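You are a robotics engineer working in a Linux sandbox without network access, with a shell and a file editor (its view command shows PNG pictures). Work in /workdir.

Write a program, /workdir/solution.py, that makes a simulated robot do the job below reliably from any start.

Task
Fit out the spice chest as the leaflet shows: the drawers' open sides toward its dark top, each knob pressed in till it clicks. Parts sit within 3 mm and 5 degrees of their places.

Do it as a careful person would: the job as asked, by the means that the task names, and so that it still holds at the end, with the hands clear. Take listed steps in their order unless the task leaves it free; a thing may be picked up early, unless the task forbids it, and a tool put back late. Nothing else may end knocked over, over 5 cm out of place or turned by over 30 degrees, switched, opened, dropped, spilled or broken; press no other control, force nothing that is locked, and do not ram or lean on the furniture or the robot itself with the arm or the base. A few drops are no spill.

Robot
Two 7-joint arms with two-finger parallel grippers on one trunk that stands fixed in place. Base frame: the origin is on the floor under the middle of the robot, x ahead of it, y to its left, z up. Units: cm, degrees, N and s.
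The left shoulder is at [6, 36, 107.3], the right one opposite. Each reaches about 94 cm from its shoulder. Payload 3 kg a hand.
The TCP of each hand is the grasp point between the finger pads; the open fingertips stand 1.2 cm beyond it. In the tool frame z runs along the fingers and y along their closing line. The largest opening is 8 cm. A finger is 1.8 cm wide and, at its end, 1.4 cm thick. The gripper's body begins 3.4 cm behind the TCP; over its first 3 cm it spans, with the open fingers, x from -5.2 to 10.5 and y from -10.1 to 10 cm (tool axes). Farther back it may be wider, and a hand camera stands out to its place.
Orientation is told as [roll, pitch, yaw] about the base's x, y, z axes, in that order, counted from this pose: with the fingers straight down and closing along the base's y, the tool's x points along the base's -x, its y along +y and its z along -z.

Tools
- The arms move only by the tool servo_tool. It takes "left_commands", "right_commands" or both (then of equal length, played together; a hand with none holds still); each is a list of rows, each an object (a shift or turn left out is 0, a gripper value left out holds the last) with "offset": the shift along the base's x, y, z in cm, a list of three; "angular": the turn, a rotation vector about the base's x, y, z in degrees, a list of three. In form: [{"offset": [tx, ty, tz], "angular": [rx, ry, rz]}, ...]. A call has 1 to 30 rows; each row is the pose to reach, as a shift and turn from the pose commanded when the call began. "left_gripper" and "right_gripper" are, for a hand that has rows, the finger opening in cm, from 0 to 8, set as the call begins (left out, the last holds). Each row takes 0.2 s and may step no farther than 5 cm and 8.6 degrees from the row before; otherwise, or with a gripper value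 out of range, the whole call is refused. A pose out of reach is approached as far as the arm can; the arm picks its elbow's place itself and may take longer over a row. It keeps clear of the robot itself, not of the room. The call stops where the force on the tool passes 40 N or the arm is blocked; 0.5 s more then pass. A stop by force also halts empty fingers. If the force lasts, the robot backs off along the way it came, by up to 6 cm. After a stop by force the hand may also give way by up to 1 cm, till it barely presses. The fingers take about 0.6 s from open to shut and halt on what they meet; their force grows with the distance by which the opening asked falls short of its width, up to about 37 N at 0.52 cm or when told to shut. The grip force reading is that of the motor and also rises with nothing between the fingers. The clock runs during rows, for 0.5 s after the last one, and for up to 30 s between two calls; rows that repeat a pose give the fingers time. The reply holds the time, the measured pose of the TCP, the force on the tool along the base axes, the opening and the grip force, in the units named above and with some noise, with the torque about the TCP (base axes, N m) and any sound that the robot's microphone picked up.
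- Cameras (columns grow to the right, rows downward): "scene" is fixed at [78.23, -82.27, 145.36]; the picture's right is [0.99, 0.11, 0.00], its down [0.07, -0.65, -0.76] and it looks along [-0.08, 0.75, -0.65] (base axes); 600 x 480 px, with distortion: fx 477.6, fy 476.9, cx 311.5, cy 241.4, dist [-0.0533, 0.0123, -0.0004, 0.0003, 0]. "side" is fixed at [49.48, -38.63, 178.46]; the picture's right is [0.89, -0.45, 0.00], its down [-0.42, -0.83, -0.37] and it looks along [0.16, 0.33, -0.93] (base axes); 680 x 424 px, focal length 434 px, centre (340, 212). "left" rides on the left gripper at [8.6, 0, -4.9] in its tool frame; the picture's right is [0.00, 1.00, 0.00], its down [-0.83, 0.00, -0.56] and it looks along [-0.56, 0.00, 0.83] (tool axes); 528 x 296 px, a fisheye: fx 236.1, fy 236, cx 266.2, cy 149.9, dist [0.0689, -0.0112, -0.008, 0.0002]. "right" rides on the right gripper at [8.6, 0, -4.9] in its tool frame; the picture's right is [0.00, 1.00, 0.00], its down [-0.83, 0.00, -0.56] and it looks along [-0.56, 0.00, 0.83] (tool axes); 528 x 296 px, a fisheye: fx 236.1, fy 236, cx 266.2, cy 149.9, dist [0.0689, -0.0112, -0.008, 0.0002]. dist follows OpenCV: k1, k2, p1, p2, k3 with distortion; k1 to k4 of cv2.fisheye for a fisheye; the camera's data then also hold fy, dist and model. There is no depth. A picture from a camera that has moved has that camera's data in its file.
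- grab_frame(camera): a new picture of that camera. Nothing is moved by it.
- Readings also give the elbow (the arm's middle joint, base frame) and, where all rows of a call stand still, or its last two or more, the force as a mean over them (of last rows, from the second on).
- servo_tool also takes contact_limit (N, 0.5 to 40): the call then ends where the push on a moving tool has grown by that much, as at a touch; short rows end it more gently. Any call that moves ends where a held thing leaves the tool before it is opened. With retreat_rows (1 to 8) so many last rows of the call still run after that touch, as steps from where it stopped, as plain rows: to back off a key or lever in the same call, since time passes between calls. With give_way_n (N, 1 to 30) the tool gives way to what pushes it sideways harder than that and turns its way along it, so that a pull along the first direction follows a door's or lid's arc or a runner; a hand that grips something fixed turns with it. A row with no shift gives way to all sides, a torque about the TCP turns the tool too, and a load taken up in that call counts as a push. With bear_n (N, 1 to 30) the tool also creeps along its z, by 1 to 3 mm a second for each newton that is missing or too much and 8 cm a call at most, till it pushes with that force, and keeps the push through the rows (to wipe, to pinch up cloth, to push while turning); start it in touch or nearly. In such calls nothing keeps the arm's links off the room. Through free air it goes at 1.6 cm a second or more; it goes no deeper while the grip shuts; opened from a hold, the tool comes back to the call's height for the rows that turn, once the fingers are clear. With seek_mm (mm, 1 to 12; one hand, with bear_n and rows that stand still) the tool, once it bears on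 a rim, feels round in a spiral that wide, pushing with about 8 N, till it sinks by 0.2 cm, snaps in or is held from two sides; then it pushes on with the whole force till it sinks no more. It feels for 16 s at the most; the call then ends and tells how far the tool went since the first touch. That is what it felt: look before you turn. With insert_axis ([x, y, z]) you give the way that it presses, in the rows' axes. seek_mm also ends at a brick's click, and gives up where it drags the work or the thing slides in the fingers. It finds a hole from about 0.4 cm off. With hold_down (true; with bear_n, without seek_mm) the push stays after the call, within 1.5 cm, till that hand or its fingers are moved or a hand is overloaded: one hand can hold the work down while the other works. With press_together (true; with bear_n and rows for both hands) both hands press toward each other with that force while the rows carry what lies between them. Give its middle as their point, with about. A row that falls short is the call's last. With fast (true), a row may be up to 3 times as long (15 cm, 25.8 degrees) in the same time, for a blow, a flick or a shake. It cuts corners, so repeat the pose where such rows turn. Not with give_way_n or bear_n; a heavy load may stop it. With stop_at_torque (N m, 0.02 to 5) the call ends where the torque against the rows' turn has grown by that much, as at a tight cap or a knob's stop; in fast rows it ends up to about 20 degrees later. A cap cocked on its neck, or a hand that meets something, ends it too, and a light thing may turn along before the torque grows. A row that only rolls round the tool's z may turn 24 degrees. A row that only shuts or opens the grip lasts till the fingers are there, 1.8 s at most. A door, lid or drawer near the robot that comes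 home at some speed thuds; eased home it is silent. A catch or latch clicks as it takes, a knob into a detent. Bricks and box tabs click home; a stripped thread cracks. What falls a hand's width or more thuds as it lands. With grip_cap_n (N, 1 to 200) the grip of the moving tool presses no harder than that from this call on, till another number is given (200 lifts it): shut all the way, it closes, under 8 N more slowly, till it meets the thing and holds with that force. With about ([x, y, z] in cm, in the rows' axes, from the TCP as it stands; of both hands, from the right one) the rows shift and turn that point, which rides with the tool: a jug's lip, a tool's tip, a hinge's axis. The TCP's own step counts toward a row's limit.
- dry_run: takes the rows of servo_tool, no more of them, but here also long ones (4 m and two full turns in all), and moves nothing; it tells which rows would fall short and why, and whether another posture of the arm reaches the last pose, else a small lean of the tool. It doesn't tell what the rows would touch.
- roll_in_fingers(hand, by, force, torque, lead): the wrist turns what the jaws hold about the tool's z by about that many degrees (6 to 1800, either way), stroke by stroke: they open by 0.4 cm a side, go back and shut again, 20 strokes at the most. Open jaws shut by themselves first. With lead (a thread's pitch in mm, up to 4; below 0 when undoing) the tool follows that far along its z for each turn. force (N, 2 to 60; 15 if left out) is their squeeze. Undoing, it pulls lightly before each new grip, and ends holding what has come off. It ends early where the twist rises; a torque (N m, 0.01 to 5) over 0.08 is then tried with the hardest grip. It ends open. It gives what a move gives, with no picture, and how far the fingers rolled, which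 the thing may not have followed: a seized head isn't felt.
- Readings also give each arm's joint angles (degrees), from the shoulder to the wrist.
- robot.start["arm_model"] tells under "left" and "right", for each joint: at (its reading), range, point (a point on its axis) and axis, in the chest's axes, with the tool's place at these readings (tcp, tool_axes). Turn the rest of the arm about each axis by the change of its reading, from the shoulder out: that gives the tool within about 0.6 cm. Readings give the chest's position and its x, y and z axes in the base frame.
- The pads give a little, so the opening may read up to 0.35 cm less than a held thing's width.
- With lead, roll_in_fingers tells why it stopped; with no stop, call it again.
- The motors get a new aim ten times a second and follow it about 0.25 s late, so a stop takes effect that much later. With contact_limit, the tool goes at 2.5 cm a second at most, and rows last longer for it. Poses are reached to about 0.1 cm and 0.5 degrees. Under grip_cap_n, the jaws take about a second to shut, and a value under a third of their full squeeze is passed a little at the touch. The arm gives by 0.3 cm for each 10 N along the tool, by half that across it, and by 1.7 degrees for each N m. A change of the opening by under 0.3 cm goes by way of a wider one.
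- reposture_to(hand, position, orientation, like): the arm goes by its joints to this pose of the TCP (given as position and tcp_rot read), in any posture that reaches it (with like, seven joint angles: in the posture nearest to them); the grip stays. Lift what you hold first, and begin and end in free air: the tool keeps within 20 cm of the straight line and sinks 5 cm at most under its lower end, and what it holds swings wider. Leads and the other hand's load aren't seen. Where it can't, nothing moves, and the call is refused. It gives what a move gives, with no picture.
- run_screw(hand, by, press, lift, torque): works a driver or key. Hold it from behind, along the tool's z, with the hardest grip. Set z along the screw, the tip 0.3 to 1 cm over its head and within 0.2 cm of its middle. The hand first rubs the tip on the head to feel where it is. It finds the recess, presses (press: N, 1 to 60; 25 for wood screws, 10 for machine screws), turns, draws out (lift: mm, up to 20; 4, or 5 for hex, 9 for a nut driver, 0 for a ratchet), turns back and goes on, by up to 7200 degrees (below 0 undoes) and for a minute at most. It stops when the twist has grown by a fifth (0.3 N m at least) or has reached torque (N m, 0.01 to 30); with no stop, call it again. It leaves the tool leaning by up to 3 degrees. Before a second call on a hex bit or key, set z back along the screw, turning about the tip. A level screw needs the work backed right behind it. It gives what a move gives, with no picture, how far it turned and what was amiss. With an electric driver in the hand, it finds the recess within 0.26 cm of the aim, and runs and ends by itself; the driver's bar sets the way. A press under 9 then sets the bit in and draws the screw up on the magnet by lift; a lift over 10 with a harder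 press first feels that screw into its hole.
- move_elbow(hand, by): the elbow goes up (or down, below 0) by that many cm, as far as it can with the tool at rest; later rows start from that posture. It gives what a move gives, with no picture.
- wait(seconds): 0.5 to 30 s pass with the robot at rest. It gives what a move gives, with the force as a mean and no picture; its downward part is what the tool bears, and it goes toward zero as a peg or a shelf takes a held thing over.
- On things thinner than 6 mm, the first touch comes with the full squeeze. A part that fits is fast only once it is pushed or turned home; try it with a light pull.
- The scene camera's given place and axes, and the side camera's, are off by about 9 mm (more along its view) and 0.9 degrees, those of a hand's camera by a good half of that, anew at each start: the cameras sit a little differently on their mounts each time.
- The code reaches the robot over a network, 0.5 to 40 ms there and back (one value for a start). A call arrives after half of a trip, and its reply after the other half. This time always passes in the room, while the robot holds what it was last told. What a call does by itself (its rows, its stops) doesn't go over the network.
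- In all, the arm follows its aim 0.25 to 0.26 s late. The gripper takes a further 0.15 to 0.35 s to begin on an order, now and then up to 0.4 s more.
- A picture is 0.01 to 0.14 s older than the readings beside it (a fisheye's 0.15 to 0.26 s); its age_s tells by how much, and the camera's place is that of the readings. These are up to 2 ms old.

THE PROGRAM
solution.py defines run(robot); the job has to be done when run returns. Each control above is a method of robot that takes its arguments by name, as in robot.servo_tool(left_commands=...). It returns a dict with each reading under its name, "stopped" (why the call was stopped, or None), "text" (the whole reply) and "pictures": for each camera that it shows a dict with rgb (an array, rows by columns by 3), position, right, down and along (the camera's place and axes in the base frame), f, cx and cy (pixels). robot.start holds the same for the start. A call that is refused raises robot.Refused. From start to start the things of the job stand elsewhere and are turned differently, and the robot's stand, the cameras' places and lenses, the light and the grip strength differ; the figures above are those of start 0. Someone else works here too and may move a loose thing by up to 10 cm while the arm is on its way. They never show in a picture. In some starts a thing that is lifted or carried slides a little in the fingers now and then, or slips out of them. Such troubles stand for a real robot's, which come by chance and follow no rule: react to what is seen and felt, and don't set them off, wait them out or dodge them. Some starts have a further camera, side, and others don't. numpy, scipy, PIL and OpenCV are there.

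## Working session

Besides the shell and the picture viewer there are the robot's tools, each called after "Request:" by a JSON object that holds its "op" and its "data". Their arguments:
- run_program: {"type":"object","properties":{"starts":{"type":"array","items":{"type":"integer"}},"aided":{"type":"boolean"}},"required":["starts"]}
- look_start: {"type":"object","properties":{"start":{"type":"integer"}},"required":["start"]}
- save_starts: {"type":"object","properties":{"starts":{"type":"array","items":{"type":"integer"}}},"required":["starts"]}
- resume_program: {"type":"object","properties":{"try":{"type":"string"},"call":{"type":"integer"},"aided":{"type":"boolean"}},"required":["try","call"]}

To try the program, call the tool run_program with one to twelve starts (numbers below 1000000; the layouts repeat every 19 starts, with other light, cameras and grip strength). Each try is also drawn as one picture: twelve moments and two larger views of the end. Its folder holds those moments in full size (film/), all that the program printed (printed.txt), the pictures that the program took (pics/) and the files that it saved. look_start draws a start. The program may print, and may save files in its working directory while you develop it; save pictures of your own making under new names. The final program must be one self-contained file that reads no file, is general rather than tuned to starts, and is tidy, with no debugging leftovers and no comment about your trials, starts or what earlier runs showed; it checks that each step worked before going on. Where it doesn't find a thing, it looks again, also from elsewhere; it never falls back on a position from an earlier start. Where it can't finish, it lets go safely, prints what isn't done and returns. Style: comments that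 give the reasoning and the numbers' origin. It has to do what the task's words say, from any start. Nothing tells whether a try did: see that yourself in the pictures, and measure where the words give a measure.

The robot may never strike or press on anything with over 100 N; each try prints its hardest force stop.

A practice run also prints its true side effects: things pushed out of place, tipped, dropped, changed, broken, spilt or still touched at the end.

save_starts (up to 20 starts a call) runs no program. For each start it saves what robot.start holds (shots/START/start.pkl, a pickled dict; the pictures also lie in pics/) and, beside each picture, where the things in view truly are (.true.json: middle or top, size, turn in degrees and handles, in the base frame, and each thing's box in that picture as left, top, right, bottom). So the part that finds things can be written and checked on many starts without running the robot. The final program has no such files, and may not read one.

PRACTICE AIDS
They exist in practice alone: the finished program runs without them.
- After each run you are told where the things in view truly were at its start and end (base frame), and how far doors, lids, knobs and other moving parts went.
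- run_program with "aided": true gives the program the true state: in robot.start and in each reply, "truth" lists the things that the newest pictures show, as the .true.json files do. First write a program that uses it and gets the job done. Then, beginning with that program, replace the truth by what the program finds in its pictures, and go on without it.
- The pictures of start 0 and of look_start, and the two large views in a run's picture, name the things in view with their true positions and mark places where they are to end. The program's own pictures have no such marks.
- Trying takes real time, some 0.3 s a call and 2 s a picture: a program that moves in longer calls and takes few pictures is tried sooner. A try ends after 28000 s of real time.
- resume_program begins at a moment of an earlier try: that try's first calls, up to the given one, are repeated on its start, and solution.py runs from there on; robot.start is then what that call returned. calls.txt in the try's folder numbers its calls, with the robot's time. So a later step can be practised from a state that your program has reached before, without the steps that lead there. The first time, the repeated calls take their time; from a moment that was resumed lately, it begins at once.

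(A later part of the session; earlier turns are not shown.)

```bash
cd /workdir; cat src/50_arm.py src/60_grips.py
```

```text
# ---------------------------------------------------------------------------------------------
# Arms
# ---------------------------------------------------------------------------------------------
DOWNWARD = pose(turn=(0, 180, 0))  # the tool at roll, pitch and yaw 0
ROW_SHIFT, ROW_TURN = 4.6, 8.0  # a little under what servo_tool allows for one row
GIVE = 0.03  # of the arm along the tool, in cm for each N


class Mishap(Exception):
    """A step did not go as planned.  The things round `place` have to be looked at again."""

    def __init__(self, message, place=None):
        super().__init__(message)
        self.place = place


def tool_pose(position, yaw, lean=(0, 0)):
    """Fingers down, turned by `yaw`, then leant by a rotation vector about the base's x and y."""
    return pose(position, (*lean, 0)) @ pose(turn=(0, 0, yaw)) @ DOWNWARD


def tool_angles(side, tool):
    """The lean and yaw of tool_pose(), with the yaw unwound to the turn that this arm would make."""
    up = -tool[:3, 2]
    lean = unit(np.array([-up[1], up[0]])) * np.degrees(np.arccos(np.clip(up[2], -1, 1)))
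    yaw = yaw_of(pose(turn=(*-lean, 0)) @ tool @ DOWNWARD)
    outward = tool[:3, 3] - SHOULDER[side]
    middle = np.degrees(np.arctan2(outward[1], outward[0])) + ROLL_MIDDLE[side] + posture(side, tool)[1]
    return np.r_[lean, middle + wrapped(yaw - middle)]


def backed_off(tool, distance):
    """The tool drawn off a thing between its fingers, as steeply upward as they allow."""
    return shifted(tool, distance * unit(UP - tool[2, 1] * tool[:3, 1]))


def between(first, second, share):
    step = pose(turn=share * turn_between(first, second))
    result = step @ first
    result[:3, 3] = first[:3, 3] + share * (second[:3, 3] - first[:3, 3])
    return result


def nearest_on(path, frame):
    """The pose along a path of poses that comes nearest to this one's place."""
    points = np.array(path)[:, :3, 3]
    legs = np.diff(points, axis=0)
    shares = np.clip(((frame[:3, 3] - points[:-1]) * legs).sum(axis=1) / ((legs ** 2).sum(axis=1) + 1e-9), 0, 1)
    k = np.linalg.norm(points[:-1] + shares[:, None] * legs - frame[:3, 3], axis=1).argmin()
    return between(path[k], path[k + 1], shares[k])


class Hand:
    """One arm: its last readings, the pose that it was last told, and what it holds."""

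    def __init__(self, robot, side):
        self.robot, self.side, self.camera, self.other = robot, side, Camera(), None
        self.held, self.hold, self.width = None, None, 0.0  # a thing, its pose in the tool frame, its width there
        self.failures = []  # tool poses at which something went wrong
        self.read(robot.start)
        self.aim = self.tool.copy()

    def read(self, reply):
        self.reply = reply
        self.tool = np.eye(4)
        self.tool[:3, :3] = Rotation.from_euler('xyz', reply[self.side + '_tcp_rot'], degrees=True).as_matrix()
        self.tool[:3, 3] = reply[self.side + '_position']
        self.tool = self.tool @ DOWNWARD
        self.swivel = swivel_of(self.side, self.tool, reply[self.side + '_elbow'])
        self.force = np.array(reply[self.side + '_force'], float)
        self.opening = reply[self.side + '_opening']
        if self.held:
            if self.opening < self.width - 0.35 or 'left the tool' in reply['text']:
                thing, self.held, self.aim = self.held, None, self.tool.copy()
                thing.pose, thing.lost = self.tool @ self.hold, True
                thing.pose[2, 3] += TABLE - thing.corners[:, 2].min()
                raise Mishap(f'the {thing.kind} slipped out of the fingers', thing.middle)
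            self.held.pose = self.tool @ self.hold

    def play(self, poses, opening=None, **options):
        """Send poses as rows.  Returns why the arm stopped early, or None."""
        for start in range(0, len(poses), 30):
            part = poses[start:start + 30]
            rows = {self.side + '_commands': [
                {'offset': (row[:3, 3] - self.aim[:3, 3]).tolist(), 'angular': turn_between(self.aim, row).tolist()}
                for row in part]}
            if opening is not None:
                rows[self.side + '_gripper'] = float(opening)
            self.read(self.robot.servo_tool(**rows, **options))
            stopped, text = self.reply['stopped'], self.reply['text']
            if "on the row's line" in text:
                self.aim = nearest_on([self.aim] + part, self.tool)
            elif stopped or 'bear_n' in options or 'out of reach' in text:  # the robot now counts from where it is
                self.aim = self.tool.copy()
            else:
                self.aim = part[-1].copy()
                continue
            return stopped if stopped or start + 30 >= len(poses) else self.move(poses[-1], **options)
        return None

    def route(self, stops, pace, here):
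        """Rows from a pose through the stops, easing in and out of each leg."""
        rows = []
        for stop in stops:
            first, last = (np.r_[frame[:3, 3], tool_angles(self.side, frame)] for frame in (here, stop))
            change = last - first
            turn = np.linalg.norm(change[3:5]) + abs(change[5])
            count = int(np.ceil(max(np.linalg.norm(change[:3]) / ROW_SHIFT, turn / ROW_TURN, 1e-3) / pace))
            shares = [1] if count == 1 else (np.arange(count + 1) + 0.5).clip(0, count) / count
            for share in shares:
                state = first + share * change
                rows.append(tool_pose(state[:3], state[5], state[3:5]))
            here = stop
        return rows

    def move(self, *stops, pace=1.0, **options):
        return self.play(self.route(stops, pace, self.aim), **options)

    def pause(self):
        """Let the arm come to rest.  Rows count from the pose last commanded, which is not reported,
        so `aim` is drawn toward the readings: only in part where sticking joints explain the miss."""
        self.read(self.robot.wait(seconds=0.5))
        shift, turn = self.tool[:3, 3] - self.aim[:3, 3], turn_between(self.aim, self.tool)
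        self.aim = between(self.aim, self.tool, 0.3 if np.linalg.norm(shift) < 0.3 and np.linalg.norm(turn) < 1 else 1)

    def settle(self, target):
        """Go to a pose as exactly as the joints allow."""
        self.move(target, pace=0.4)
        for _ in range(2):
            self.pause()
            if np.linalg.norm(target[:2, 3] - self.tool[:2, 3]) < 0.12:
                break
            self.move(target)

    def creep(self, depth, force):
        """Straight down until a touch.  A stop acts 0.25 s late, so the rows are only 1 mm long."""
        steps = np.linspace(0, depth, min(30, int(np.ceil(depth / 0.1))) + 1)[1:]
        return self.play([shifted(self.aim, -step * UP) for step in steps], contact_limit=force)

    def set_opening(self, opening):
        return self.play([self.aim], opening=opening)

    def look(self):
        """A picture, once the arm has come to rest: it is up to 0.26 s older than its readings."""
        self.pause()
        picture = self.robot.grab_frame(camera=self.side)['pictures'][self.side]
        return View(picture, self.camera, (self.tool, self.opening), (self.other.tool, self.other.opening))

    def reluctance(self, tools):
        """An added cost for tool poses like those that have failed, so that another way is tried."""
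        cost = 0.0
        for failure in self.failures:
            near = np.linalg.norm(tools[..., :3, 3] - failure[:3, 3], axis=-1) < 2
            cost = cost + 1.5 * near * ((tools[..., :3, :3] * failure[:3, :3]).sum(axis=(-1, -2)) > 2.9)
        return cost

    def solids(self, tools=None, opening=None):
        """The arm and what it holds, where it is or at other poses."""
        tools = self.tool[None] if tools is None else np.array(tools)
        parts = [arm_solids(self.side, tools, max(self.opening, opening or 0), self.swivel)]
        if self.held:
            parts.append(solids(self.held.bounds, tools @ self.hold))
        return np.concatenate(parts, axis=1)


# ---------------------------------------------------------------------------------------------
# Choosing grips and viewpoints
# ---------------------------------------------------------------------------------------------
TILTS = np.radians(np.arange(-60, 61, 7.5))
PAD = np.array([[x, 0, z] for x in (-0.6, 0, 0.6) for z in (-0.4, 0, 0.4, 0.8)])  # points well within a finger pad


def frame_of(origin, closing, ahead):
    result = np.eye(4)
    result[:3, :3], result[:3, 3] = np.array([np.cross(closing, ahead), closing, ahead]).T, origin
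    return result


def fan(origin, closing, inward, tilts=TILTS):
    """Tool poses at one point, tilted about the closing line, and both ways round."""
    return [frame_of(origin, way * closing, np.cos(tilt) * inward + np.sin(tilt) * np.cross(closing, inward))
            for tilt in tilts for way in (-1, 1)]


def board_grips(thing):
    """Across any side that fits between the fingers, from any of the four faces in between."""
    axes, tools, widths, costs = np.eye(3), [], [], []
    for closing, outer, along in itertools.permutations(range(3)):
        if thing.half[closing] > 3.65:
            continue
        furthest = max(0.0, thing.half[along] - 0.9)
        for side, shift, depth in itertools.product((-1, 1), np.unique(np.linspace(-furthest, furthest, 7)),
                                                    (-0.75, -0.55, -0.2, 0.2, 0.6, 1.0)):
            origin = thing.centre + side * (thing.half[outer] - depth) * axes[outer] + shift * axes[along]
            poses = fan(origin, axes[closing], -side * axes[outer])
            tools += poses
            widths += [2 * thing.half[closing]] * len(poses)
            # Best is the middle, across the thickness, with the pads just all on the wood.
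            costs += [0.2 * abs(shift) + 0.8 * abs(depth - 0.6) + 1.5 * (closing != 1)] * len(poses)
    tools, widths, costs = np.array(tools), np.array(widths), np.array(costs)
    touching = len(PAD)
    for side in (-1, 1):
        pads = PAD + np.multiply.outer(side * (widths / 2 - 0.25), axes[1])[:, None]
        pads = pads @ tools[:, :3, :3].transpose(0, 2, 1) + tools[:, None, :3, 3]
        on_wood = depth_in(thing.shape.boxes, pads.reshape(-1, 3)).max(axis=1) > 0
        touching = np.minimum(touching, on_wood.reshape(-1, len(PAD)).sum(axis=1))
    body = solids(HAND[~FINGERS], tools)
    keep = (touching >= 3) & (gaps(body, solids_of([thing]), 0.6) > 0.4)
    return tools[keep], widths[keep], (costs + 0.06 * (len(PAD) - touching))[keep]


def knob_grips(thing):
    """Across the head, which may lie a little beyond the middle of the pads."""
    tools, costs = [], []
    for angle in np.radians(np.arange(0, 180, 15)):
        for tool in fan((0, 0, HEAD), np.array([np.cos(angle), np.sin(angle), 0]), -UP):
            for short in (0.15, 0.45, 0.75):
                tools.append(tool @ pose((0, 0, -short)))
                costs.append(2 * short ** 2)
    return np.array(tools), np.full(len(tools), 2 * HEAD_RADIUS), np.array(costs)


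def case_grips(thing):
    """Across a wall, clear of its grooves and of the feet; or, as when it is full, across a foot or
    the strip of the top that stands proud of the walls."""
    ways = []
    for normal, inner, outer in (((1, 0, 0), 7.6, 8.8), ((-1, 0, 0), 7.6, 8.8), ((0, -1, 0), 7.7, 8.9), ((0, 1, 0), 7.7, 9.83)):
        ways += [(np.multiply(normal, (inner + outer) / 2) + shift * np.cross(UP, normal) + (RIM - 0.8) * UP,
                  normal, outer - inner, 0.1 * abs(shift)) for shift in (-4.2, 0, 4.2)]
    ways += [((x, 9.365, RIM + FINGERTIP + 0.12), (0, 1, 0), 0.93, 2 + 0.1 * abs(x)) for x in (-7, -3.5, 0, 3.5, 7)]
    ways += [((x, -9.95, RIM - 0.8), (1, 0, 0), 3.56, 2) for x in (-7.02, 7.02)]
    grips = [(tool, width, cost) for origin, closing, width, cost in ways
             for tool in fan(origin, np.array(closing, float), -UP, TILTS[5:-5])]
    return tuple(map(np.array, zip(*grips)))


@functools.cache
def grips_of(kind):
    """The ways to hold a kind of thing: tool poses in its frame, its width there, and their costs."""
    return {'knob': knob_grips, 'case': case_grips}.get(kind, board_grips)(Thing(kind, np.eye(4)))


def opening_for(width):
    return np.minimum(8.0, width + 1.5)


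def crowding(side, tools, widths, obstacles):
    """What nearness to other things costs a hand that is about to shut, or has just opened."""
    arms = arm_solids(side, tools, opening_for(widths))
    gap = gaps(arms, obstacles, 0.8)
    return np.where((gap < 0) | (gaps(arms, BENCH_TOP, 0.1) < 0), np.inf, 2 * (1 - gap / 0.8) ** 2)


# `pick` and `grip` are tool poses in the thing's frame: before and after the fingers shut.
Plan = collections.namedtuple('Plan', 'cost hand thing pick grip width goal')


class Holds:
    """The grips by which a hand can take a thing where it is, or the one in which it has it."""

    def __init__(self, hand, thing, obstacles):
        self.hand, self.thing, self.obstacles = hand, thing, obstacles
        if hand.held is thing:
            self.picks = self.grips = inverse(hand.hold)[None]
            self.widths, self.costs = np.array([hand.width]), np.zeros(1)
            return
        grips, widths, costs = grips_of(thing.kind)
        picks = grips
        if 'drawer' in thing.kind and upright_stretch(hand.side, thing.middle) > STRETCH - 1:
            # Leaning adds reach.  A drawer may be taken askew, since it tips into line as the fingers shut.
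            some = np.flatnonzero((widths < 5) & (costs < 1))
            for skew in (-10, -5, 5, 10):
                picks = np.concatenate([picks, grips[some] @ pose(turn=(skew, 0, 0))])
                grips, widths = np.concatenate([grips, grips[some]]), np.r_[widths, widths[some]]
                costs = np.r_[costs, costs[some] + 0.25 * abs(skew)]
        tools = thing.pose @ picks
        costs = costs + strain(hand.side, tools) + hand.reluctance(tools)
        open_ = np.isfinite(costs)
        costs[open_] += crowding(hand.side, tools[open_], widths[open_], obstacles)
        keep = np.isfinite(costs)
        self.picks, self.grips, self.widths, self.costs = picks[keep], grips[keep], widths[keep], costs[keep]

    def best(self, goals, extra=0.0, spare=0.0, most_lean=55):
        """The cheapest grip that also brings the thing to one of the goals, or at least to `spare`
        above it.  `extra` is each goal's own cost."""
        side = self.hand.side
        tools = shifted(np.array(goals)[:, None] @ self.grips, spare * UP)
        costs = self.costs + strain(side, tools, most_lean) + self.hand.reluctance(tools) + np.reshape(extra, (-1, 1))
        costs = np.where(stretch(side, shifted(tools, 6 * UP)) > STRETCH, np.inf, costs).ravel()  # it comes from above
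        tools, order, best = tools.reshape(-1, 4, 4), np.argsort(costs), None
        for start in range(0, min(3000, np.isfinite(costs).sum()), 150):
            batch = order[start:start + 150]
            if best and costs[batch[0]] >= best.cost:
                break
            total = costs[batch] + crowding(side, tools[batch], self.widths[batch % len(self.grips)], self.obstacles)
            if total.min() < (best.cost if best else np.inf):
                goal, k = divmod(batch[total.argmin()], len(self.grips))
                best = Plan(total.min(), self.hand, self.thing, self.picks[k], self.grips[k], self.widths[k], goals[goal])
        return best


def cheapest(plans):
    return min(filter(None, plans), key=lambda plan: plan.cost, default=None)


def view_table():
    """Places for a hand camera round a target at the origin, and tool poses that aim it there."""
    mount = frame_of((8.6, 0, -4.9), unit(np.array([-0.83, 0, -0.56])), unit(np.array([-0.56, 0, 0.83])))
    eyes, tools = [], []
    for azimuth, zenith, distance in itertools.product(range(0, 360, 20), (12, 30, 44, 56, 64), (21, 26, 31, 37)):
        sight = level_pose(0, 0, 0, azimuth) @ pose(turn=(0, zenith, 0)) @ pose((0, 0, distance)) @ DOWNWARD
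        eyes.append(sight[:3, 3])
        tools.append([sight @ pose(turn=(0, 0, roll)) @ inverse(mount) for roll in range(0, 360, 30)])
    return np.array(eyes), np.array(tools)


EYES, VIEW_TOOLS = view_table()
CLUTTER = block(45, 130, -130, 80, TABLE, TABLE + 10)  # where anything may be, even unseen


def viewpoint(hand, target, merits, obstacles):
    """The cost and tool pose of this hand's best view of a target, given a merit for each of EYES."""
    tools = shifted(VIEW_TOOLS, target)
    way = np.linalg.norm(tools[..., :3, 3] - hand.tool[:3, 3], axis=-1)
    way += 0.1 * np.abs(posture(hand.side, tools)[1] - posture(hand.side, hand.tool)[1])
    costs = (0.08 * strain(hand.side, tools, 50) + hand.reluctance(tools) + 0.004 * way - merits[:, None]).ravel()
    tools, order = tools.reshape(-1, 4, 4), np.argsort(costs)
    for start in range(0, np.isfinite(costs).sum(), 100):
        batch = order[start:start + 100]
        clear = batch[gaps(hand.solids(tools[batch], 8.0), np.concatenate([obstacles, CLUTTER])) > 2.0]
        if len(clear):
            return costs[clear[0]], tools[clear[0]]
    return np.inf, None
```

```bash
cd /workdir; cat src/70_station.py
```

```text
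# ---------------------------------------------------------------------------------------------
# Getting about, and keeping track of the things on the bench
# ---------------------------------------------------------------------------------------------
# In the order in which they are looked for: what is found earlier explains edges for the later.
KIT = {'case': 1, 'wide drawer': 1, 'small drawer': 4, 'rack': 1, 'lower shelf': 1, 'upper shelf': 1, 'rest': 1,
       'divider': 2, 'knob': 5}
BOARDS = ('lower shelf', 'upper shelf', 'divider')
PARKED = {'left': tool_pose((56, 38, 103), 0), 'right': tool_pose((54, -50, 103), 0)}
# The left hand's tour, which the right one mirrors: x, y, z, yaw, lean about x and y.  Together the
# pictures show all of the bench within reach from several sides.
TOUR = ((58, 33, 101, 0, 0, 0), (66, 36, 100, 85, 0, 0), (75, 26, 101, 0, 0, 15), (70, 36, 100, -95, 0, 0),
        (80, 30, 101, -180, 0, -18), (80, 6, 102, -200, -8, -22), (70, 10, 99, -110, 0, 0), (62, 4, 98, -20, 0, 8))
CLEARANCE = 1.5  # on the way; the arm cuts corners by up to 1 cm
SURE = 4.0  # log odds; more than any one picture can give


def raised(side, tool, height):
    """The tool lifted to a height, and drawn toward the shoulder as far as its reach then demands."""
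    tool = shifted(tool, max(0.0, height - tool[2, 3]) * UP)
    inward = unit((SHOULDER[side] - tool[:3, 3]) * [1, 1, 0])
    return shifted(tool, 1.1 * max(0.0, stretch(side, tool) - STRETCH - 0.1) * inward)


def toward(direction, distance=24):
    """Merits for viewpoint(): best is to look from this direction and distance."""
    return 3 * (unit(EYES) @ unit(np.asarray(direction, float)) - 1) - 0.01 * np.abs(np.linalg.norm(EYES, axis=1) - distance)


class Station:
    """Both arms and all things of the job."""

    def __init__(self, robot):
        self.hands = [Hand(robot, 'left'), Hand(robot, 'right')]
        self.hands[0].other, self.hands[1].other = self.hands[::-1]
        self.things = [Thing(kind, np.eye(4)) for kind, number in KIT.items() for _ in range(number)]
        for thing in self.things:
            thing.lost = True
        self.case, self.rest = self.all('case')[0], self.all('rest')[0]
        self.front, self.walls = None, LEAFLET  # the bench's front edge, and what stands round it

    def all(self, *kinds):
        return [thing for thing in self.things if thing.kind in kinds]

    @property
    def scene(self):
        return [thing for thing in self.things if not thing.lost]

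    @property
    def standing(self):
        """What is neither in a hand nor fitted into the case."""
        return [thing for thing in self.things if not thing.host and all(hand.held is not thing for hand in self.hands)]

    def obstacles(self, *but, fitted=True):
        things = [thing for thing in self.standing if thing not in but] + [thing for thing in self.things if thing.host and fitted]
        return np.concatenate([solids_of(things), self.walls])

    def carry_along(self):
        """Keep the fitted parts with the case."""
        for thing in self.things:
            if thing.host:
                thing.pose = thing.host.pose @ thing.place

    def way(self, hand, target, opening):
        """Stops on a free way to the target: straight, or up, across and down, as low as may be."""
        fixed, arm = np.concatenate([self.obstacles()[:-len(self.walls)], BENCH_TOP]), hand.other.solids()[0]

        def clear(start, end, least):
            body = hand.solids([start] + hand.route([end], 0.4, start), opening)
            apart = np.minimum(gaps(body, arm) - 1.8, gaps(body, self.walls) + 0.3)
            return gaps(body, fixed, CLEARANCE).min() >= least - 0.1 and apart.min() >= min(0, apart[0] - 0.1)

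        at_start, at_end = gaps(hand.solids([hand.aim, target], opening), fixed, CLEARANCE)
        for height in (0, 82, 85, 88, 90, 92, 94, 97, 100, 104, 110):
            first, last = raised(hand.side, hand.aim, height), raised(hand.side, target, height)
            if clear(first, last, CLEARANCE) and clear(hand.aim, first, at_start) and clear(last, target, at_end):
                return [stop for stop, end in ((first, hand.aim), (last, target)) if height > end[2, 3]] + [target]
        return None

    def travel(self, hand, target, opening=None):
        stops = self.way(hand, target, opening)
        if not stops and target is not PARKED[hand.side]:
            self.park(hand.other)
            stops = self.way(hand, target, opening)
        stopped = hand.move(*stops, opening=opening) if stops else 'no way is free'
        if stopped or np.linalg.norm(hand.tool[:3, 3] - target[:3, 3]) > 1 or np.linalg.norm(turn_between(hand.tool, target)) > 3:
            hand.failures.append(target)
            raise Mishap(f'the {hand.side} hand did not arrive: {stopped or "out of reach"}')

    def park(self, hand):
        if np.linalg.norm(hand.tool[:3, 3] - PARKED[hand.side][:3, 3]) > 1:
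            self.travel(hand, PARKED[hand.side])

    def look_at(self, target, merits):
        """A picture by whichever free hand gets the better view; as a list, empty if neither can."""
        options = [(*viewpoint(hand, target, merits, self.obstacles()), hand) for hand in self.hands if not hand.held]
        _, tool, hand = min(options, key=lambda option: option[0])
        if tool is None:
            return []
        if np.linalg.norm(hand.other.tool[:2, 3] - target[:2]) < 22:
            self.park(hand.other)
        self.travel(hand, tool, 8.0)
        return [hand.look()]

    def look_round(self, place, azimuths):
        target = np.r_[place[:2], TABLE + 4]
        return [view for azimuth in np.radians(azimuths)
                for view in self.look_at(target, toward([np.cos(azimuth), np.sin(azimuth), 1.6], 30))]

    def tour(self):
        views = []
        self.park(self.hands[1])
        for hand, sign in zip(self.hands, (1, -1)):
            for x, y, z, yaw, about_x, about_y in TOUR:
                self.travel(hand, tool_pose((x, sign * y, z), sign * yaw, (sign * about_x, about_y)), None if hand.held else 8.0)
                views.append(hand.look())
            self.park(hand)
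        return views

    def survey(self):
        """Find everything, and correct the cameras' mounts on it."""
        views = self.tour()
        learn_bench(views)
        self.front, left = bench_edges(views)
        self.walls = np.concatenate([LEAFLET, block(45, 130, left - 0.5, 90, TABLE, 200)])
        frame = calibrate_on_case(views)
        if frame is None:
            raise Mishap('the case is not to be seen')
        self.case.pose, self.case.lost = frame, False
        for _ in range(2):  # the more is found, the better the mounts are known, and the more is found
            fit([sliding(thing) for thing in self.scene], views, self.scene, (3, 2, 1.2), True)
            self.take_stock(views, BENCH)
        fit([sliding(thing) for thing in self.scene], views, self.scene, (1.5, 1), True)
        self.tell_faces(views)

    def take_stock(self, views, region):
        """Look for all that is lost: first standing as it should, then lying any way."""
        if self.case.lost:
            self.find_case(views, region)
        for upright, kind in itertools.product((True, False), KIT):
            # The shelves differ only by one groove, which tell_faces() reads.
            lost = [thing for thing in self.all(*(BOARDS[:2] if 'shelf' in kind else [kind])) if thing.lost]
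            if not lost or kind in ('case', 'lower shelf') or not upright and kind in ('rest', 'rack'):
                continue
            known, area = self.scene, region
            shelves = [thing for thing in known if 'shelf' in thing.kind and thing in self.standing]
            if upright and kind in ('rest', 'divider') and shelves and region is BENCH:
                area = around(shelves[0].middle, 18)
            if kind == 'knob':
                guesses = knob_guesses(views, area, TABLE, known, len(lost)) if upright else []
            else:
                ground = TABLE + REST_FLOOR * (upright and kind in BOARDS)
                guesses = level_guesses(kind, views, area, ground, known, len(lost), upright)
            for found in best_of(kind, guesses, views, known, len(lost)):
                thing = min(lost, key=lambda thing: np.linalg.norm(thing.middle - found.middle))
                thing.pose, thing.lost, thing.signs = found.pose, False, np.zeros(2)
                lost.remove(thing)

    def find_case(self, views, region):
        trials, before = [], self.case.pose
        for frame in itertools.chain(*case_guesses(views, region)):
            self.case.pose = frame
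            trials.append((self.confirm(self.case, views_of(frame[:3, 3], views)), self.case.pose))
        merit, frame = max(trials, key=lambda trial: trial[0], default=(0, None))
        self.case.lost = merit < BELIEVED['case']
        self.case.pose = before if self.case.lost else frame
        self.carry_along()

    def tell_faces(self, views):
        """Settle which side of each drawer is open, and which face of which shelf has no groove."""
        things = [thing for thing in self.standing if not thing.lost and ('drawer' in thing.kind or 'shelf' in thing.kind)]
        for thing in things:
            read_faces(thing, views, self.scene)
        lower, upper = self.all(*BOARDS[:2])
        for thing in things:
            for side, slant in ((-1, 0), (1, 0), (-1, 0.7), (1, 0.7), (-1, -0.7), (1, -0.7), (None, 0)):
                if thing is lower and upper in things and upper.signs.min() < lower.signs.min():
                    lower.pose, upper.pose, lower.signs, upper.signs = upper.pose, lower.pose, upper.signs, lower.signs
                if thing.signs[0] > thing.signs[1]:
                    thing.turn_round()
                plain = thing is not lower or upper not in things or lower.signs[0] < min(0, upper.signs.min()) - SURE
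                if thing is upper or side is None or plain and thing.signs[1] - thing.signs[0] > SURE:
                    break
                for view in self.look_at(thing.middle, toward(thing.pose[:3, :3] @ [slant, side, 0] + 0.8 * UP)):
                    for seen in things:
                        read_faces(seen, [view], self.scene)

    def confirm(self, thing, views, span=1.2):
        """Correct a thing's place from close views, and tell how well they then bear it out."""
        start, trials = thing.pose, []
        for search in (False, True):
            thing.pose = start
            if search:
                align(sliding(thing), views, self.scene, (span, span, 0, 0, 0, 6 * (thing.kind != 'knob')))
            self.carry_along()
            fit([sliding(thing, 0.5, 4)], views, self.scene, (2, 1.2, 1.0))
            self.carry_along()
            trials.append((rating(thing, views, self.scene) - 0.02 * search, thing.pose))
        merit, frame = max(trials, key=lambda trial: trial[0])
        thing.pose = frame if merit > 0.7 * BELIEVED[thing.kind] else start
        self.carry_along()
        return merit

    def expect(self, thing, views):
        """As confirm(), for a thing that has to be there before the hand may go on."""
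        if self.confirm(thing, views) < 0.85 * BELIEVED[thing.kind]:
            thing.lost = True
            raise Mishap(f'the {thing.kind} is not where it was', thing.middle)

    def review(self, place):
        """Look at a place again and correct what is known there.  While a thing is missing, look from
        more sides, and at last over the whole bench."""
        views = self.look_round(place, (120, 240))
        for thing in self.standing:
            if not thing.lost and np.linalg.norm(thing.middle[:2] - place[:2]) < 22:
                merit = self.confirm(thing, views)
                thing.lost = merit < 0.85 * BELIEVED[thing.kind] and support(thing, views, self.scene)[1] > 30
        for wider in (False, True):
            if any(thing.lost for thing in self.things):
                views += self.tour() if wider else self.look_round(place, (180, 50, 310))
                self.take_stock(views, BENCH if wider else around(place, 24))
        self.tell_faces(views)
```

```bash
cd /workdir; cat src/80_job.py
```

```text
# ---------------------------------------------------------------------------------------------
# The job
# ---------------------------------------------------------------------------------------------
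# The leaflet's steps in their order, with the places of the parts in the case's frame.
STEPS = {'lower shelf': [pose((0, -SHELF_Y, FLOOR))],
         'upper shelf': [pose((0, SHELF_Y, FLOOR))],
         'divider': [level_pose(0, y, FLOOR, 90) for y in (0, 2 * SHELF_Y)],
         'small drawer': [pose((x, y, FLOOR)) for y in (0, 2 * SHELF_Y) for x in (-3.95, 3.95)],
         'wide drawer': [pose((0, -2 * SHELF_Y, FLOOR))]}
STEPS['knob'] = [place @ pose((0, 0, DEPTH - PEG)) for place in STEPS['small drawer'] + STEPS['wide drawer']]
TOUCH = 2.5  # N; five times the force reading's noise, and too little to push the case away
# How a part may lie in the fingers (tool axes): the pads leave it free only to slide and pivot between them.
PLAY = np.array([0.3, 0.05, 0.3, 0.3, 3.0, 0.3])


def entry_of(kind):
    """How far above its seat a part meets its opening."""
    return PEG if kind == 'knob' else DEPTH


def spare_of(kind):
    """How far above its seat a part may be let go, where the fingers have no room to follow it."""
    return 0.15 if kind == 'knob' else 2.8


class Job(Station):
    """Every action is planned anew from what is known, so that the work goes on after any mishap."""

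    def loose(self, kind):
        return [thing for thing in self.all(kind) if not thing.host]

    def vacant(self, kind):
        fitted = [thing.middle for thing in self.all(kind) if thing.host]
        return [place for place in STEPS[kind]
                if all(np.linalg.norm(Thing(kind, self.case.pose @ place).middle - middle) > 1 for middle in fitted)]

    def holds(self, things):
        holders = [hand for hand in self.hands if hand.held in things]
        return [Holds(hand, thing, self.obstacles(thing)) for thing in things for hand in holders or self.hands
                if hand.held in (thing, None) and (hand.held or not holders) and not thing.lost]

    # -----------------------------------------------------------------------------------------
    # Taking and leaving
    # -----------------------------------------------------------------------------------------
    def grasp(self, plan):
        hand, thing = plan.hand, plan.thing
        if hand.held is thing:
            return
        self.travel(hand, backed_off(thing.pose @ plan.pick, 7), opening_for(plan.width))
        self.expect(thing, [hand.look()])
        pick = thing.pose @ plan.pick
        if gaps(hand.solids([pick]), hand.other.solids()[0]).min() < 2.5:
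            self.park(hand.other)
        hand.settle(backed_off(pick, 2.6))
        stopped = hand.move(pick, pace=0.1, contact_limit=5)
        # It may have been moved while the hand came down.
        merit = self.confirm(thing, [hand.look()])
        astray = np.linalg.norm((thing.pose @ plan.pick - hand.tool)[:3, 3]) > 1.0
        if not (stopped or astray or merit < 0.5 * BELIEVED[thing.kind]):
            hand.set_opening(0)
            if abs(hand.opening - plan.width + 0.05) < 0.3:
                hand.held, hand.hold, hand.width = thing, inverse(plan.grip), hand.opening
                return
            hand.set_opening(opening_for(plan.width))
        hand.failures.append(pick)
        hand.move(backed_off(hand.aim, 5))
        raise Mishap(f'the fingers did not get the {thing.kind}', thing.middle)

    def lift(self, hand):
        hand.move(shifted(hand.aim, 2.5 * UP), pace=0.15)

    def release(self, hand):
        hand.held = None
        hand.set_opening(opening_for(hand.width))
        hand.move(backed_off(hand.aim, 3), pace=0.3)

    def watch(self, hand, lowest):
        """Bring the other hand's camera to where it sees the held part's broad side, since the hand's
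        own camera sees it only edge on.  Tells whether there is such a place."""
        part, watcher = hand.held, hand.other
        corners = to_local(hand.tool, part.middle + np.minimum(0.8 * (part.corners - part.middle), [9, 9, -0.4]))
        target = part.middle - [0, 0, part.half[2]]
        boxes = hand_boxes(hand.opening) + [[-0.3] * 3, [0.3] * 3]
        shown = np.array([1 - behind(boxes, eye, corners).mean() for eye in to_local(hand.tool, EYES + target)])
        merits = 2 * shown * np.abs(unit(EYES) @ hand.tool[:3, 1]) - 0.01 * np.linalg.norm(EYES, axis=1)
        busy = hand.solids([shifted(hand.tool, UP), lowest]).reshape(-1, 5, 3)
        cost, tool = viewpoint(watcher, target, merits, np.concatenate([busy, self.walls]))
        if cost > 0 or not self.way(watcher, tool, 8.0):
            return False
        self.travel(watcher, tool, 8.0)
        return True

    def gauge(self, hand, watched, hosts=()):
        """Measure how the part lies in the fingers, in the same pictures as what it is to go into."""
        part, views = hand.held, [hand.look()]
        if watched:
            views.append(hand.other.look())
            views[1].slack = 5 * SHAKE  # the arms do not agree with each other as well as each with itself
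        if hosts:
            self.expect(self.case, views)
        start, trials = [thing.pose for thing in (part, *hosts)], []
        for search in (False, True):
            for thing, frame in zip((part, *hosts), start):
                thing.pose = frame
            if search:
                align(Freedom(part, hand.tool, PLAY), views, self.scene, (0.9, 0, 0.9, 0, 9, 0))
            freedoms = [sliding(host, 0.3, 1) if host is self.case else sliding(host, 0.1, 0.5) for host in hosts]
            fit([Freedom(part, hand.tool, PLAY)] + freedoms, views, self.scene, (3, 2, 1.2, 1.0))
            trials.append((support(part, views, self.scene)[0] - 0.04 * search, [thing.pose for thing in (part, *hosts)]))
        merit, frames = max(trials, key=lambda trial: trial[0])
        for thing, frame in zip((part, *hosts), frames):
            thing.pose = frame
            if thing.host:
                thing.place = inverse(thing.host.pose) @ frame
        self.carry_along()
        hand.hold = inverse(hand.tool) @ part.pose
        return merit

    def put_down(self, hand, goal):
        part = hand.held
        self.travel(hand, shifted(goal, 2 * UP) @ inverse(hand.hold))
        self.gauge(hand, self.watch(hand, goal @ inverse(hand.hold)))
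        hand.settle(shifted(goal, 0.5 * UP) @ inverse(hand.hold))
        hand.creep(1.5, TOUCH)
        landed = part.pose[2, 3] - goal[2, 3] < 0.4
        if not landed:
            hand.failures.append(hand.tool)
            self.lift(hand)
            raise Mishap(f'something is under the {part.kind}', part.middle)
        self.release(hand)
        part.pose = goal
        hand.move(backed_off(hand.aim, 4))
        self.expect(part, [hand.look()])

    # -----------------------------------------------------------------------------------------
    # Fitting
    # -----------------------------------------------------------------------------------------
    def insert(self, hand, place):
        """Fit the held part, whose seat is `place` in the case's frame."""
        part, entry = hand.held, entry_of(hand.held.kind)
        host = self.case
        if part.kind == 'knob':
            host = min(self.all('small drawer', 'wide drawer'), key=lambda drawer: np.linalg.norm((drawer.place - place)[:3, 3]))
            place = inverse(host.place) @ place
            place[:2, 3] = 0

        def tool_at(height):
            return shifted(host.pose @ place @ inverse(hand.hold), height * UP)

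        def height():
            return part.pose[2, 3] + (part.pose[2, :3] @ part.centre) - Thing(part.kind, host.pose @ place).middle[2]

        hosts = list(dict.fromkeys([self.case, host]))
        self.travel(hand, tool_at(entry + 1.5))
        watched = self.watch(hand, tool_at(0))
        for attempt in range(4):
            self.gauge(hand, watched, hosts)
            hand.settle(tool_at(entry + 0.3))
            if self.enter(hand, entry, height, attempt) and self.lower(hand, watched, hosts, tool_at, height):
                break
            hand.move(shifted(hand.aim, (entry + 1.5 - height()) * UP), pace=0.2)
        else:
            hand.failures.append(tool_at(spare_of(part.kind)))
            raise Mishap(f'the {part.kind} does not go in', self.case.middle)
        self.release(hand)
        part.host, part.place = self.case, inverse(self.case.pose) @ host.pose @ place
        self.carry_along()
        self.press(hand, part)

    def enter(self, hand, entry, height, attempt):
        """Start the part in its opening.  Where it meets a rim, feel for the opening."""
        kind = hand.held.kind
        bite = min(0.9, entry - 0.15)
        if not hand.creep(0.3 + bite, TOUCH) or height() < entry - 0.6:
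            return True
        if kind == 'knob' or kind == 'divider' and attempt:
            hand.play([hand.aim], bear_n=4, seek_mm=4, insert_axis=[0, 0, -1])
        else:
            # Along the part's length is where the gauging is least sure.
            along, across = hand.held.pose[:3, :2].T
            phase = np.linspace(0, 2 * np.pi, 25)[1:]
            hand.play([shifted(hand.aim, 0.3 * np.sin(angle) * along + 0.08 * attempt * np.sin(4 * angle) * across)
                       for angle in phase], bear_n=3)
        return height() < entry - 0.6

    def lower(self, hand, watched, hosts, tool_at, height):
        """Take a started part down as far as the fingers have room.  Tells whether it got there."""
        part = hand.held
        if part.kind == 'knob':
            hand.creep(max(0.1, height() + 0.3), 8)
            return height() < 0.3
        # One end may have stayed on the rim, with the part pivoting in the fingers.
        self.gauge(hand, watched, hosts)
        if height() > DEPTH - 0.5 or np.linalg.norm(turn_between(hand.tool, tool_at(0))) > 2:
            return False
        heights = np.arange(0, spare_of(part.kind) + 0.1, 0.2)
        room = gaps(arm_solids(hand.side, np.array([tool_at(h) for h in heights]), opening_for(hand.width)), self.obstacles())
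        lowest = heights[np.argmax(np.r_[room[:-1] > 0.1, True])]
        hand.move(shifted(hand.aim, min(0.0, lowest - height()) * UP), pace=0.08, contact_limit=7)
        return height() < lowest + 1.0

    def press(self, hand, part):
        """Press a part home with the shut fingertips, which also feel whether it is all the way down."""
        top = part.corners[:, 2].max()
        tips = solids(hand_boxes(0.0)[FINGERS], hand.tool)
        under = hand.tool[2, 3] - (tips[:, 3, 2] - (np.abs(tips[:, :3, 2]) * tips[:, 4]).sum(axis=1)).min()
        target = hand.tool.copy()
        target[:3, 3] = np.r_[part.middle[:2] - FINGERTIP * hand.tool[:2, 2], top + under]
        hand.set_opening(0)
        hand.move(shifted(target, 2.5 * UP))
        hand.move(shifted(target, 0.4 * UP), pace=0.08, contact_limit=6)
        hand.creep(hand.tool[2, 3] - target[2, 3] + 0.6, 8)
        proud = hand.tool[2, 3] - target[2, 3]
        hand.move(shifted(hand.aim, 4 * UP))
        return proud

    # -----------------------------------------------------------------------------------------
    # Making room
    # -----------------------------------------------------------------------------------------
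    def set_aside(self, holds, reserved=NOTHING):
        """Stand a part upright on a free spot from which it can be fitted.  Tells whether one could be."""
        part = holds[0].thing
        spots = np.array([[x, y, TABLE] for x in range(58, 82, 2) for y in range(-48, 49, 2)], float)
        tops = to_world(self.case.pose, [place[:3, 3] + DEPTH * UP for place in self.vacant(part.kind)])
        costs = 0.03 * np.linalg.norm(spots - part.middle, axis=1) + np.min(
            [np.maximum(0, upright_stretch(hand.side, spots + 2 * part.half[2] * UP) - STRETCH + 2)
             + 0.3 * max(0, upright_stretch(hand.side, tops).min() - STRETCH) for hand in self.hands], axis=0)
        frames = np.array([shifted(level_pose(0, 0, 0, yaw), spot) for spot in spots for yaw in range(0, 360, 45)])
        room = gaps(solids(part.bounds, frames), np.concatenate([self.obstacles(part), reserved]), 6.0)
        front = frames[:, 0, 3] - np.abs(frames[:, 0, :3]) @ part.half
        costs = np.where((room > 2.5) & (front > self.front + 4), np.repeat(costs, 8) + 0.5 * (6 - room), np.inf)
        order = np.argsort(costs)[:min(400, np.isfinite(costs).sum())]
        for start in range(0, len(order), 16):
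            batch = order[start:start + 16]
            plan = cheapest(hold.best(frames[batch], costs[batch]) for hold in holds)
            if plan:
                self.grasp(plan)
                self.lift(plan.hand)
                self.put_down(plan.hand, plan.goal)
                return True
        return False

    def make_way(self, base, needs, reserved=NOTHING):
        """Slide the case or the rest, so that upright fingers reach the points in `needs` (for each
        side) and it is clear of `reserved`; or first move a part that is in its way.  Tells whether
        anything was done."""
        shifts = np.array([[x, y, 0] for x in np.arange(-16, 9.0) for y in np.arange(-16, 17.0)])
        length = np.linalg.norm(shifts, axis=1)
        limit = np.where(length > 0, STRETCH - 1.0, STRETCH - 0.4)  # once it is slid, leave room for error
        costs = 0.06 * length + 0.3 * (length > 0) + 9 * (base.corners[:, 0].min() + shifts[:, 0] < self.front + 2) * (shifts[:, 0] < 0)
        for side, points in needs.items():
            costs += 2 * np.maximum(0, upright_stretch(side, np.array(points)[:, None] + shifts).max(axis=0) - limit)
        ends = solids(base.bounds, shifted(np.tile(base.pose, (len(shifts), 1, 1)), shifts))
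        costs += 9 * (gaps(ends, reserved) < 0.5)
        order = np.flatnonzero(costs <= costs[length == 0])
        sweeps = np.repeat(ends[order], 9, axis=1)
        sweeps[:, :, 3] -= np.linspace(0, 1, 9)[:, None] * shifts[order, None]
        riders = [thing for thing in self.standing if base is self.rest and self.rests(thing)]
        blocking = {}
        for thing in self.standing:
            if thing is not base and thing not in riders and not thing.lost:
                shape, now = solids_of([thing]), gaps(ends[length == 0], solids_of([thing]))[0]
                # Beside the case there must also be room for the hand that is to take it.
                room = {'knob': 4.2, 'small drawer': 2.6, 'wide drawer': 2.6}.get(thing.kind, 1) if base is self.case else 0.5
                blocking[thing] = (gaps(sweeps, shape) < min(0.7, now - 0.05)) | (gaps(ends[order], shape, 5.0) < min(room, now - 0.05))
                costs[order] += blocking[thing] * (1.0 if thing.kind in STEPS and thing.kind not in BOARDS else 99)
        for k in np.argsort(costs[order])[:40]:
            if length[order[k]] == 0:
                break
            blockers = [thing for thing in blocking if blocking[thing][k]]
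            if any(self.set_aside(holds, sweeps[k]) for holds in map(self.holds, zip(blockers)) if holds):
                return True
            if not blockers and self.slide(base, riders, shifts[order[k]]):
                return True
        return False

    def rests(self, thing):
        """Whether it is a board that stands in the rest."""
        return thing.kind in BOARDS and abs(thing.corners[:, 2].min() - TABLE - REST_FLOOR) < 0.3 and abs(thing.pose[2, 2]) > 0.99

    def slide(self, base, riders, shift):
        """Draw the case by a wall, or the rest by a board in it, along the bench."""
        plans = []
        for handle in riders or [base]:
            others = self.obstacles(handle)
            for hand in self.hands:
                holds = Holds(hand, handle, others)
                holds.obstacles = self.obstacles(base, *riders, fitted=base is not self.case)
                # The less the pull turns it, the better the grip holds.
                lever = np.cross((handle.pose @ holds.grips)[:, :3, 3] - base.middle, unit(shift))[:, 2]
                holds.costs = holds.costs + 0.15 * np.abs(lever) + 0.5 * (handle.kind == 'divider')
                plans.append(None if hand.held else holds.best([shifted(handle.pose, shift)]))
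        plan = cheapest(plans)
        if not plan:
            return False
        hand = plan.hand
        self.grasp(plan)
        goal = shifted(hand.aim, shift)
        if gaps(hand.solids([goal]), hand.other.solids()[0]).min() < 2.5:
            self.park(hand.other)
        start, before = plan.thing.pose, {thing: thing.pose for thing in [base] + riders}
        try:
            hand.move(goal, pace=0.1, contact_limit=15)
            self.release(hand)
        finally:
            for thing, frame in before.items():
                thing.pose = shifted(frame, (plan.thing.pose - start)[:3, 3] * [1, 1, 0])
            self.carry_along()
        self.review(base.middle)
        return True

    def case_needs(self):
        """For each side, the places still to be filled with boards or drawers that lie nearer to that arm."""
        needs = collections.defaultdict(list)
        for kind in list(STEPS)[:-1]:
            middles = [thing.middle for thing in self.loose(kind) if not thing.lost]
            if middles:
                side = 'left' if np.mean(middles, axis=0)[1] > 0 else 'right'
                needs[side] += [to_world(self.case.pose, place[:3, 3] + (DEPTH + 4) * UP) for place in self.vacant(kind)]
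        return needs

    def uncover(self, part):
        """Move whatever keeps the hands from a part.  Tells whether anything was done."""
        fixed = np.concatenate([solids_of(self.all('rest', 'rack')), self.walls])
        for holds in (Holds(hand, part, fixed) for hand in self.hands):
            for k in np.argsort(holds.costs)[:60:6]:
                arm = arm_solids(holds.hand.side, part.pose @ holds.picks[k:k + 1], opening_for(holds.widths[k]))
                for thing in self.standing:
                    if thing is not part and thing.kind in STEPS and gaps(arm, solids_of([thing]))[0] < 0:
                        if self.holds([thing]) and self.set_aside(self.holds([thing]), arm[0]):
                            return True
                if self.make_way(self.case, {}, arm[0]):
                    return True
        return False

    # -----------------------------------------------------------------------------------------
    # The steps
    # -----------------------------------------------------------------------------------------
    def advance(self, kind):
        """Do the next thing that brings a part of this kind nearer to its place."""
        held = [hand.held for hand in self.hands if hand.held]
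        parts = held or [thing for thing in self.loose(kind) if not thing.lost]
        if self.case.lost or not parts:
            raise Mishap(f'the {"case" if self.case.lost else kind} is not to be seen', self.case.middle)
        if not held:
            if self.make_way(self.case, self.case_needs()):
                return
            tops = [part.middle + (part.half[2] + 1) * UP for part in parts if self.rests(part)]
            if tops and self.make_way(self.rest, {'left' if tops[0][1] > 0 else 'right': tops}):
                return
        holds = self.holds(parts)
        if parts[0].kind == kind:
            goals = [self.case.pose @ place @ turn for place in self.vacant(kind) for turn in parts[0].symmetries()]
            plan = cheapest(hold.best(goals, spare=spare_of(kind), most_lean=46 if kind == 'knob' else 32) for hold in holds)
            if plan:
                place = inverse(self.case.pose) @ plan.goal
                if not held:
                    self.grasp(plan)
                    self.lift(plan.hand)
                self.insert(plan.hand, place)
                return
        for part in parts:
            if self.set_aside([hold for hold in holds if hold.thing is part]):
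                return
        if held or not any(self.uncover(part) for part in parts):
            raise Mishap(f'no grip gets the {parts[0].kind} to its place', parts[0].middle)

    def work(self):
        self.survey()
        for kind in STEPS:
            troubles = 0
            for _ in range(30):
                if not self.loose(kind):
                    break
                try:
                    self.advance(kind)
                except Mishap as mishap:
                    print(mishap)
                    troubles += 1
                    if troubles > 5:
                        return
                    if mishap.place is not None:
                        self.review(mishap.place)
            else:
                return
        for hand in self.hands:
            self.park(hand)


def run(robot):
    Job(robot).work()
```

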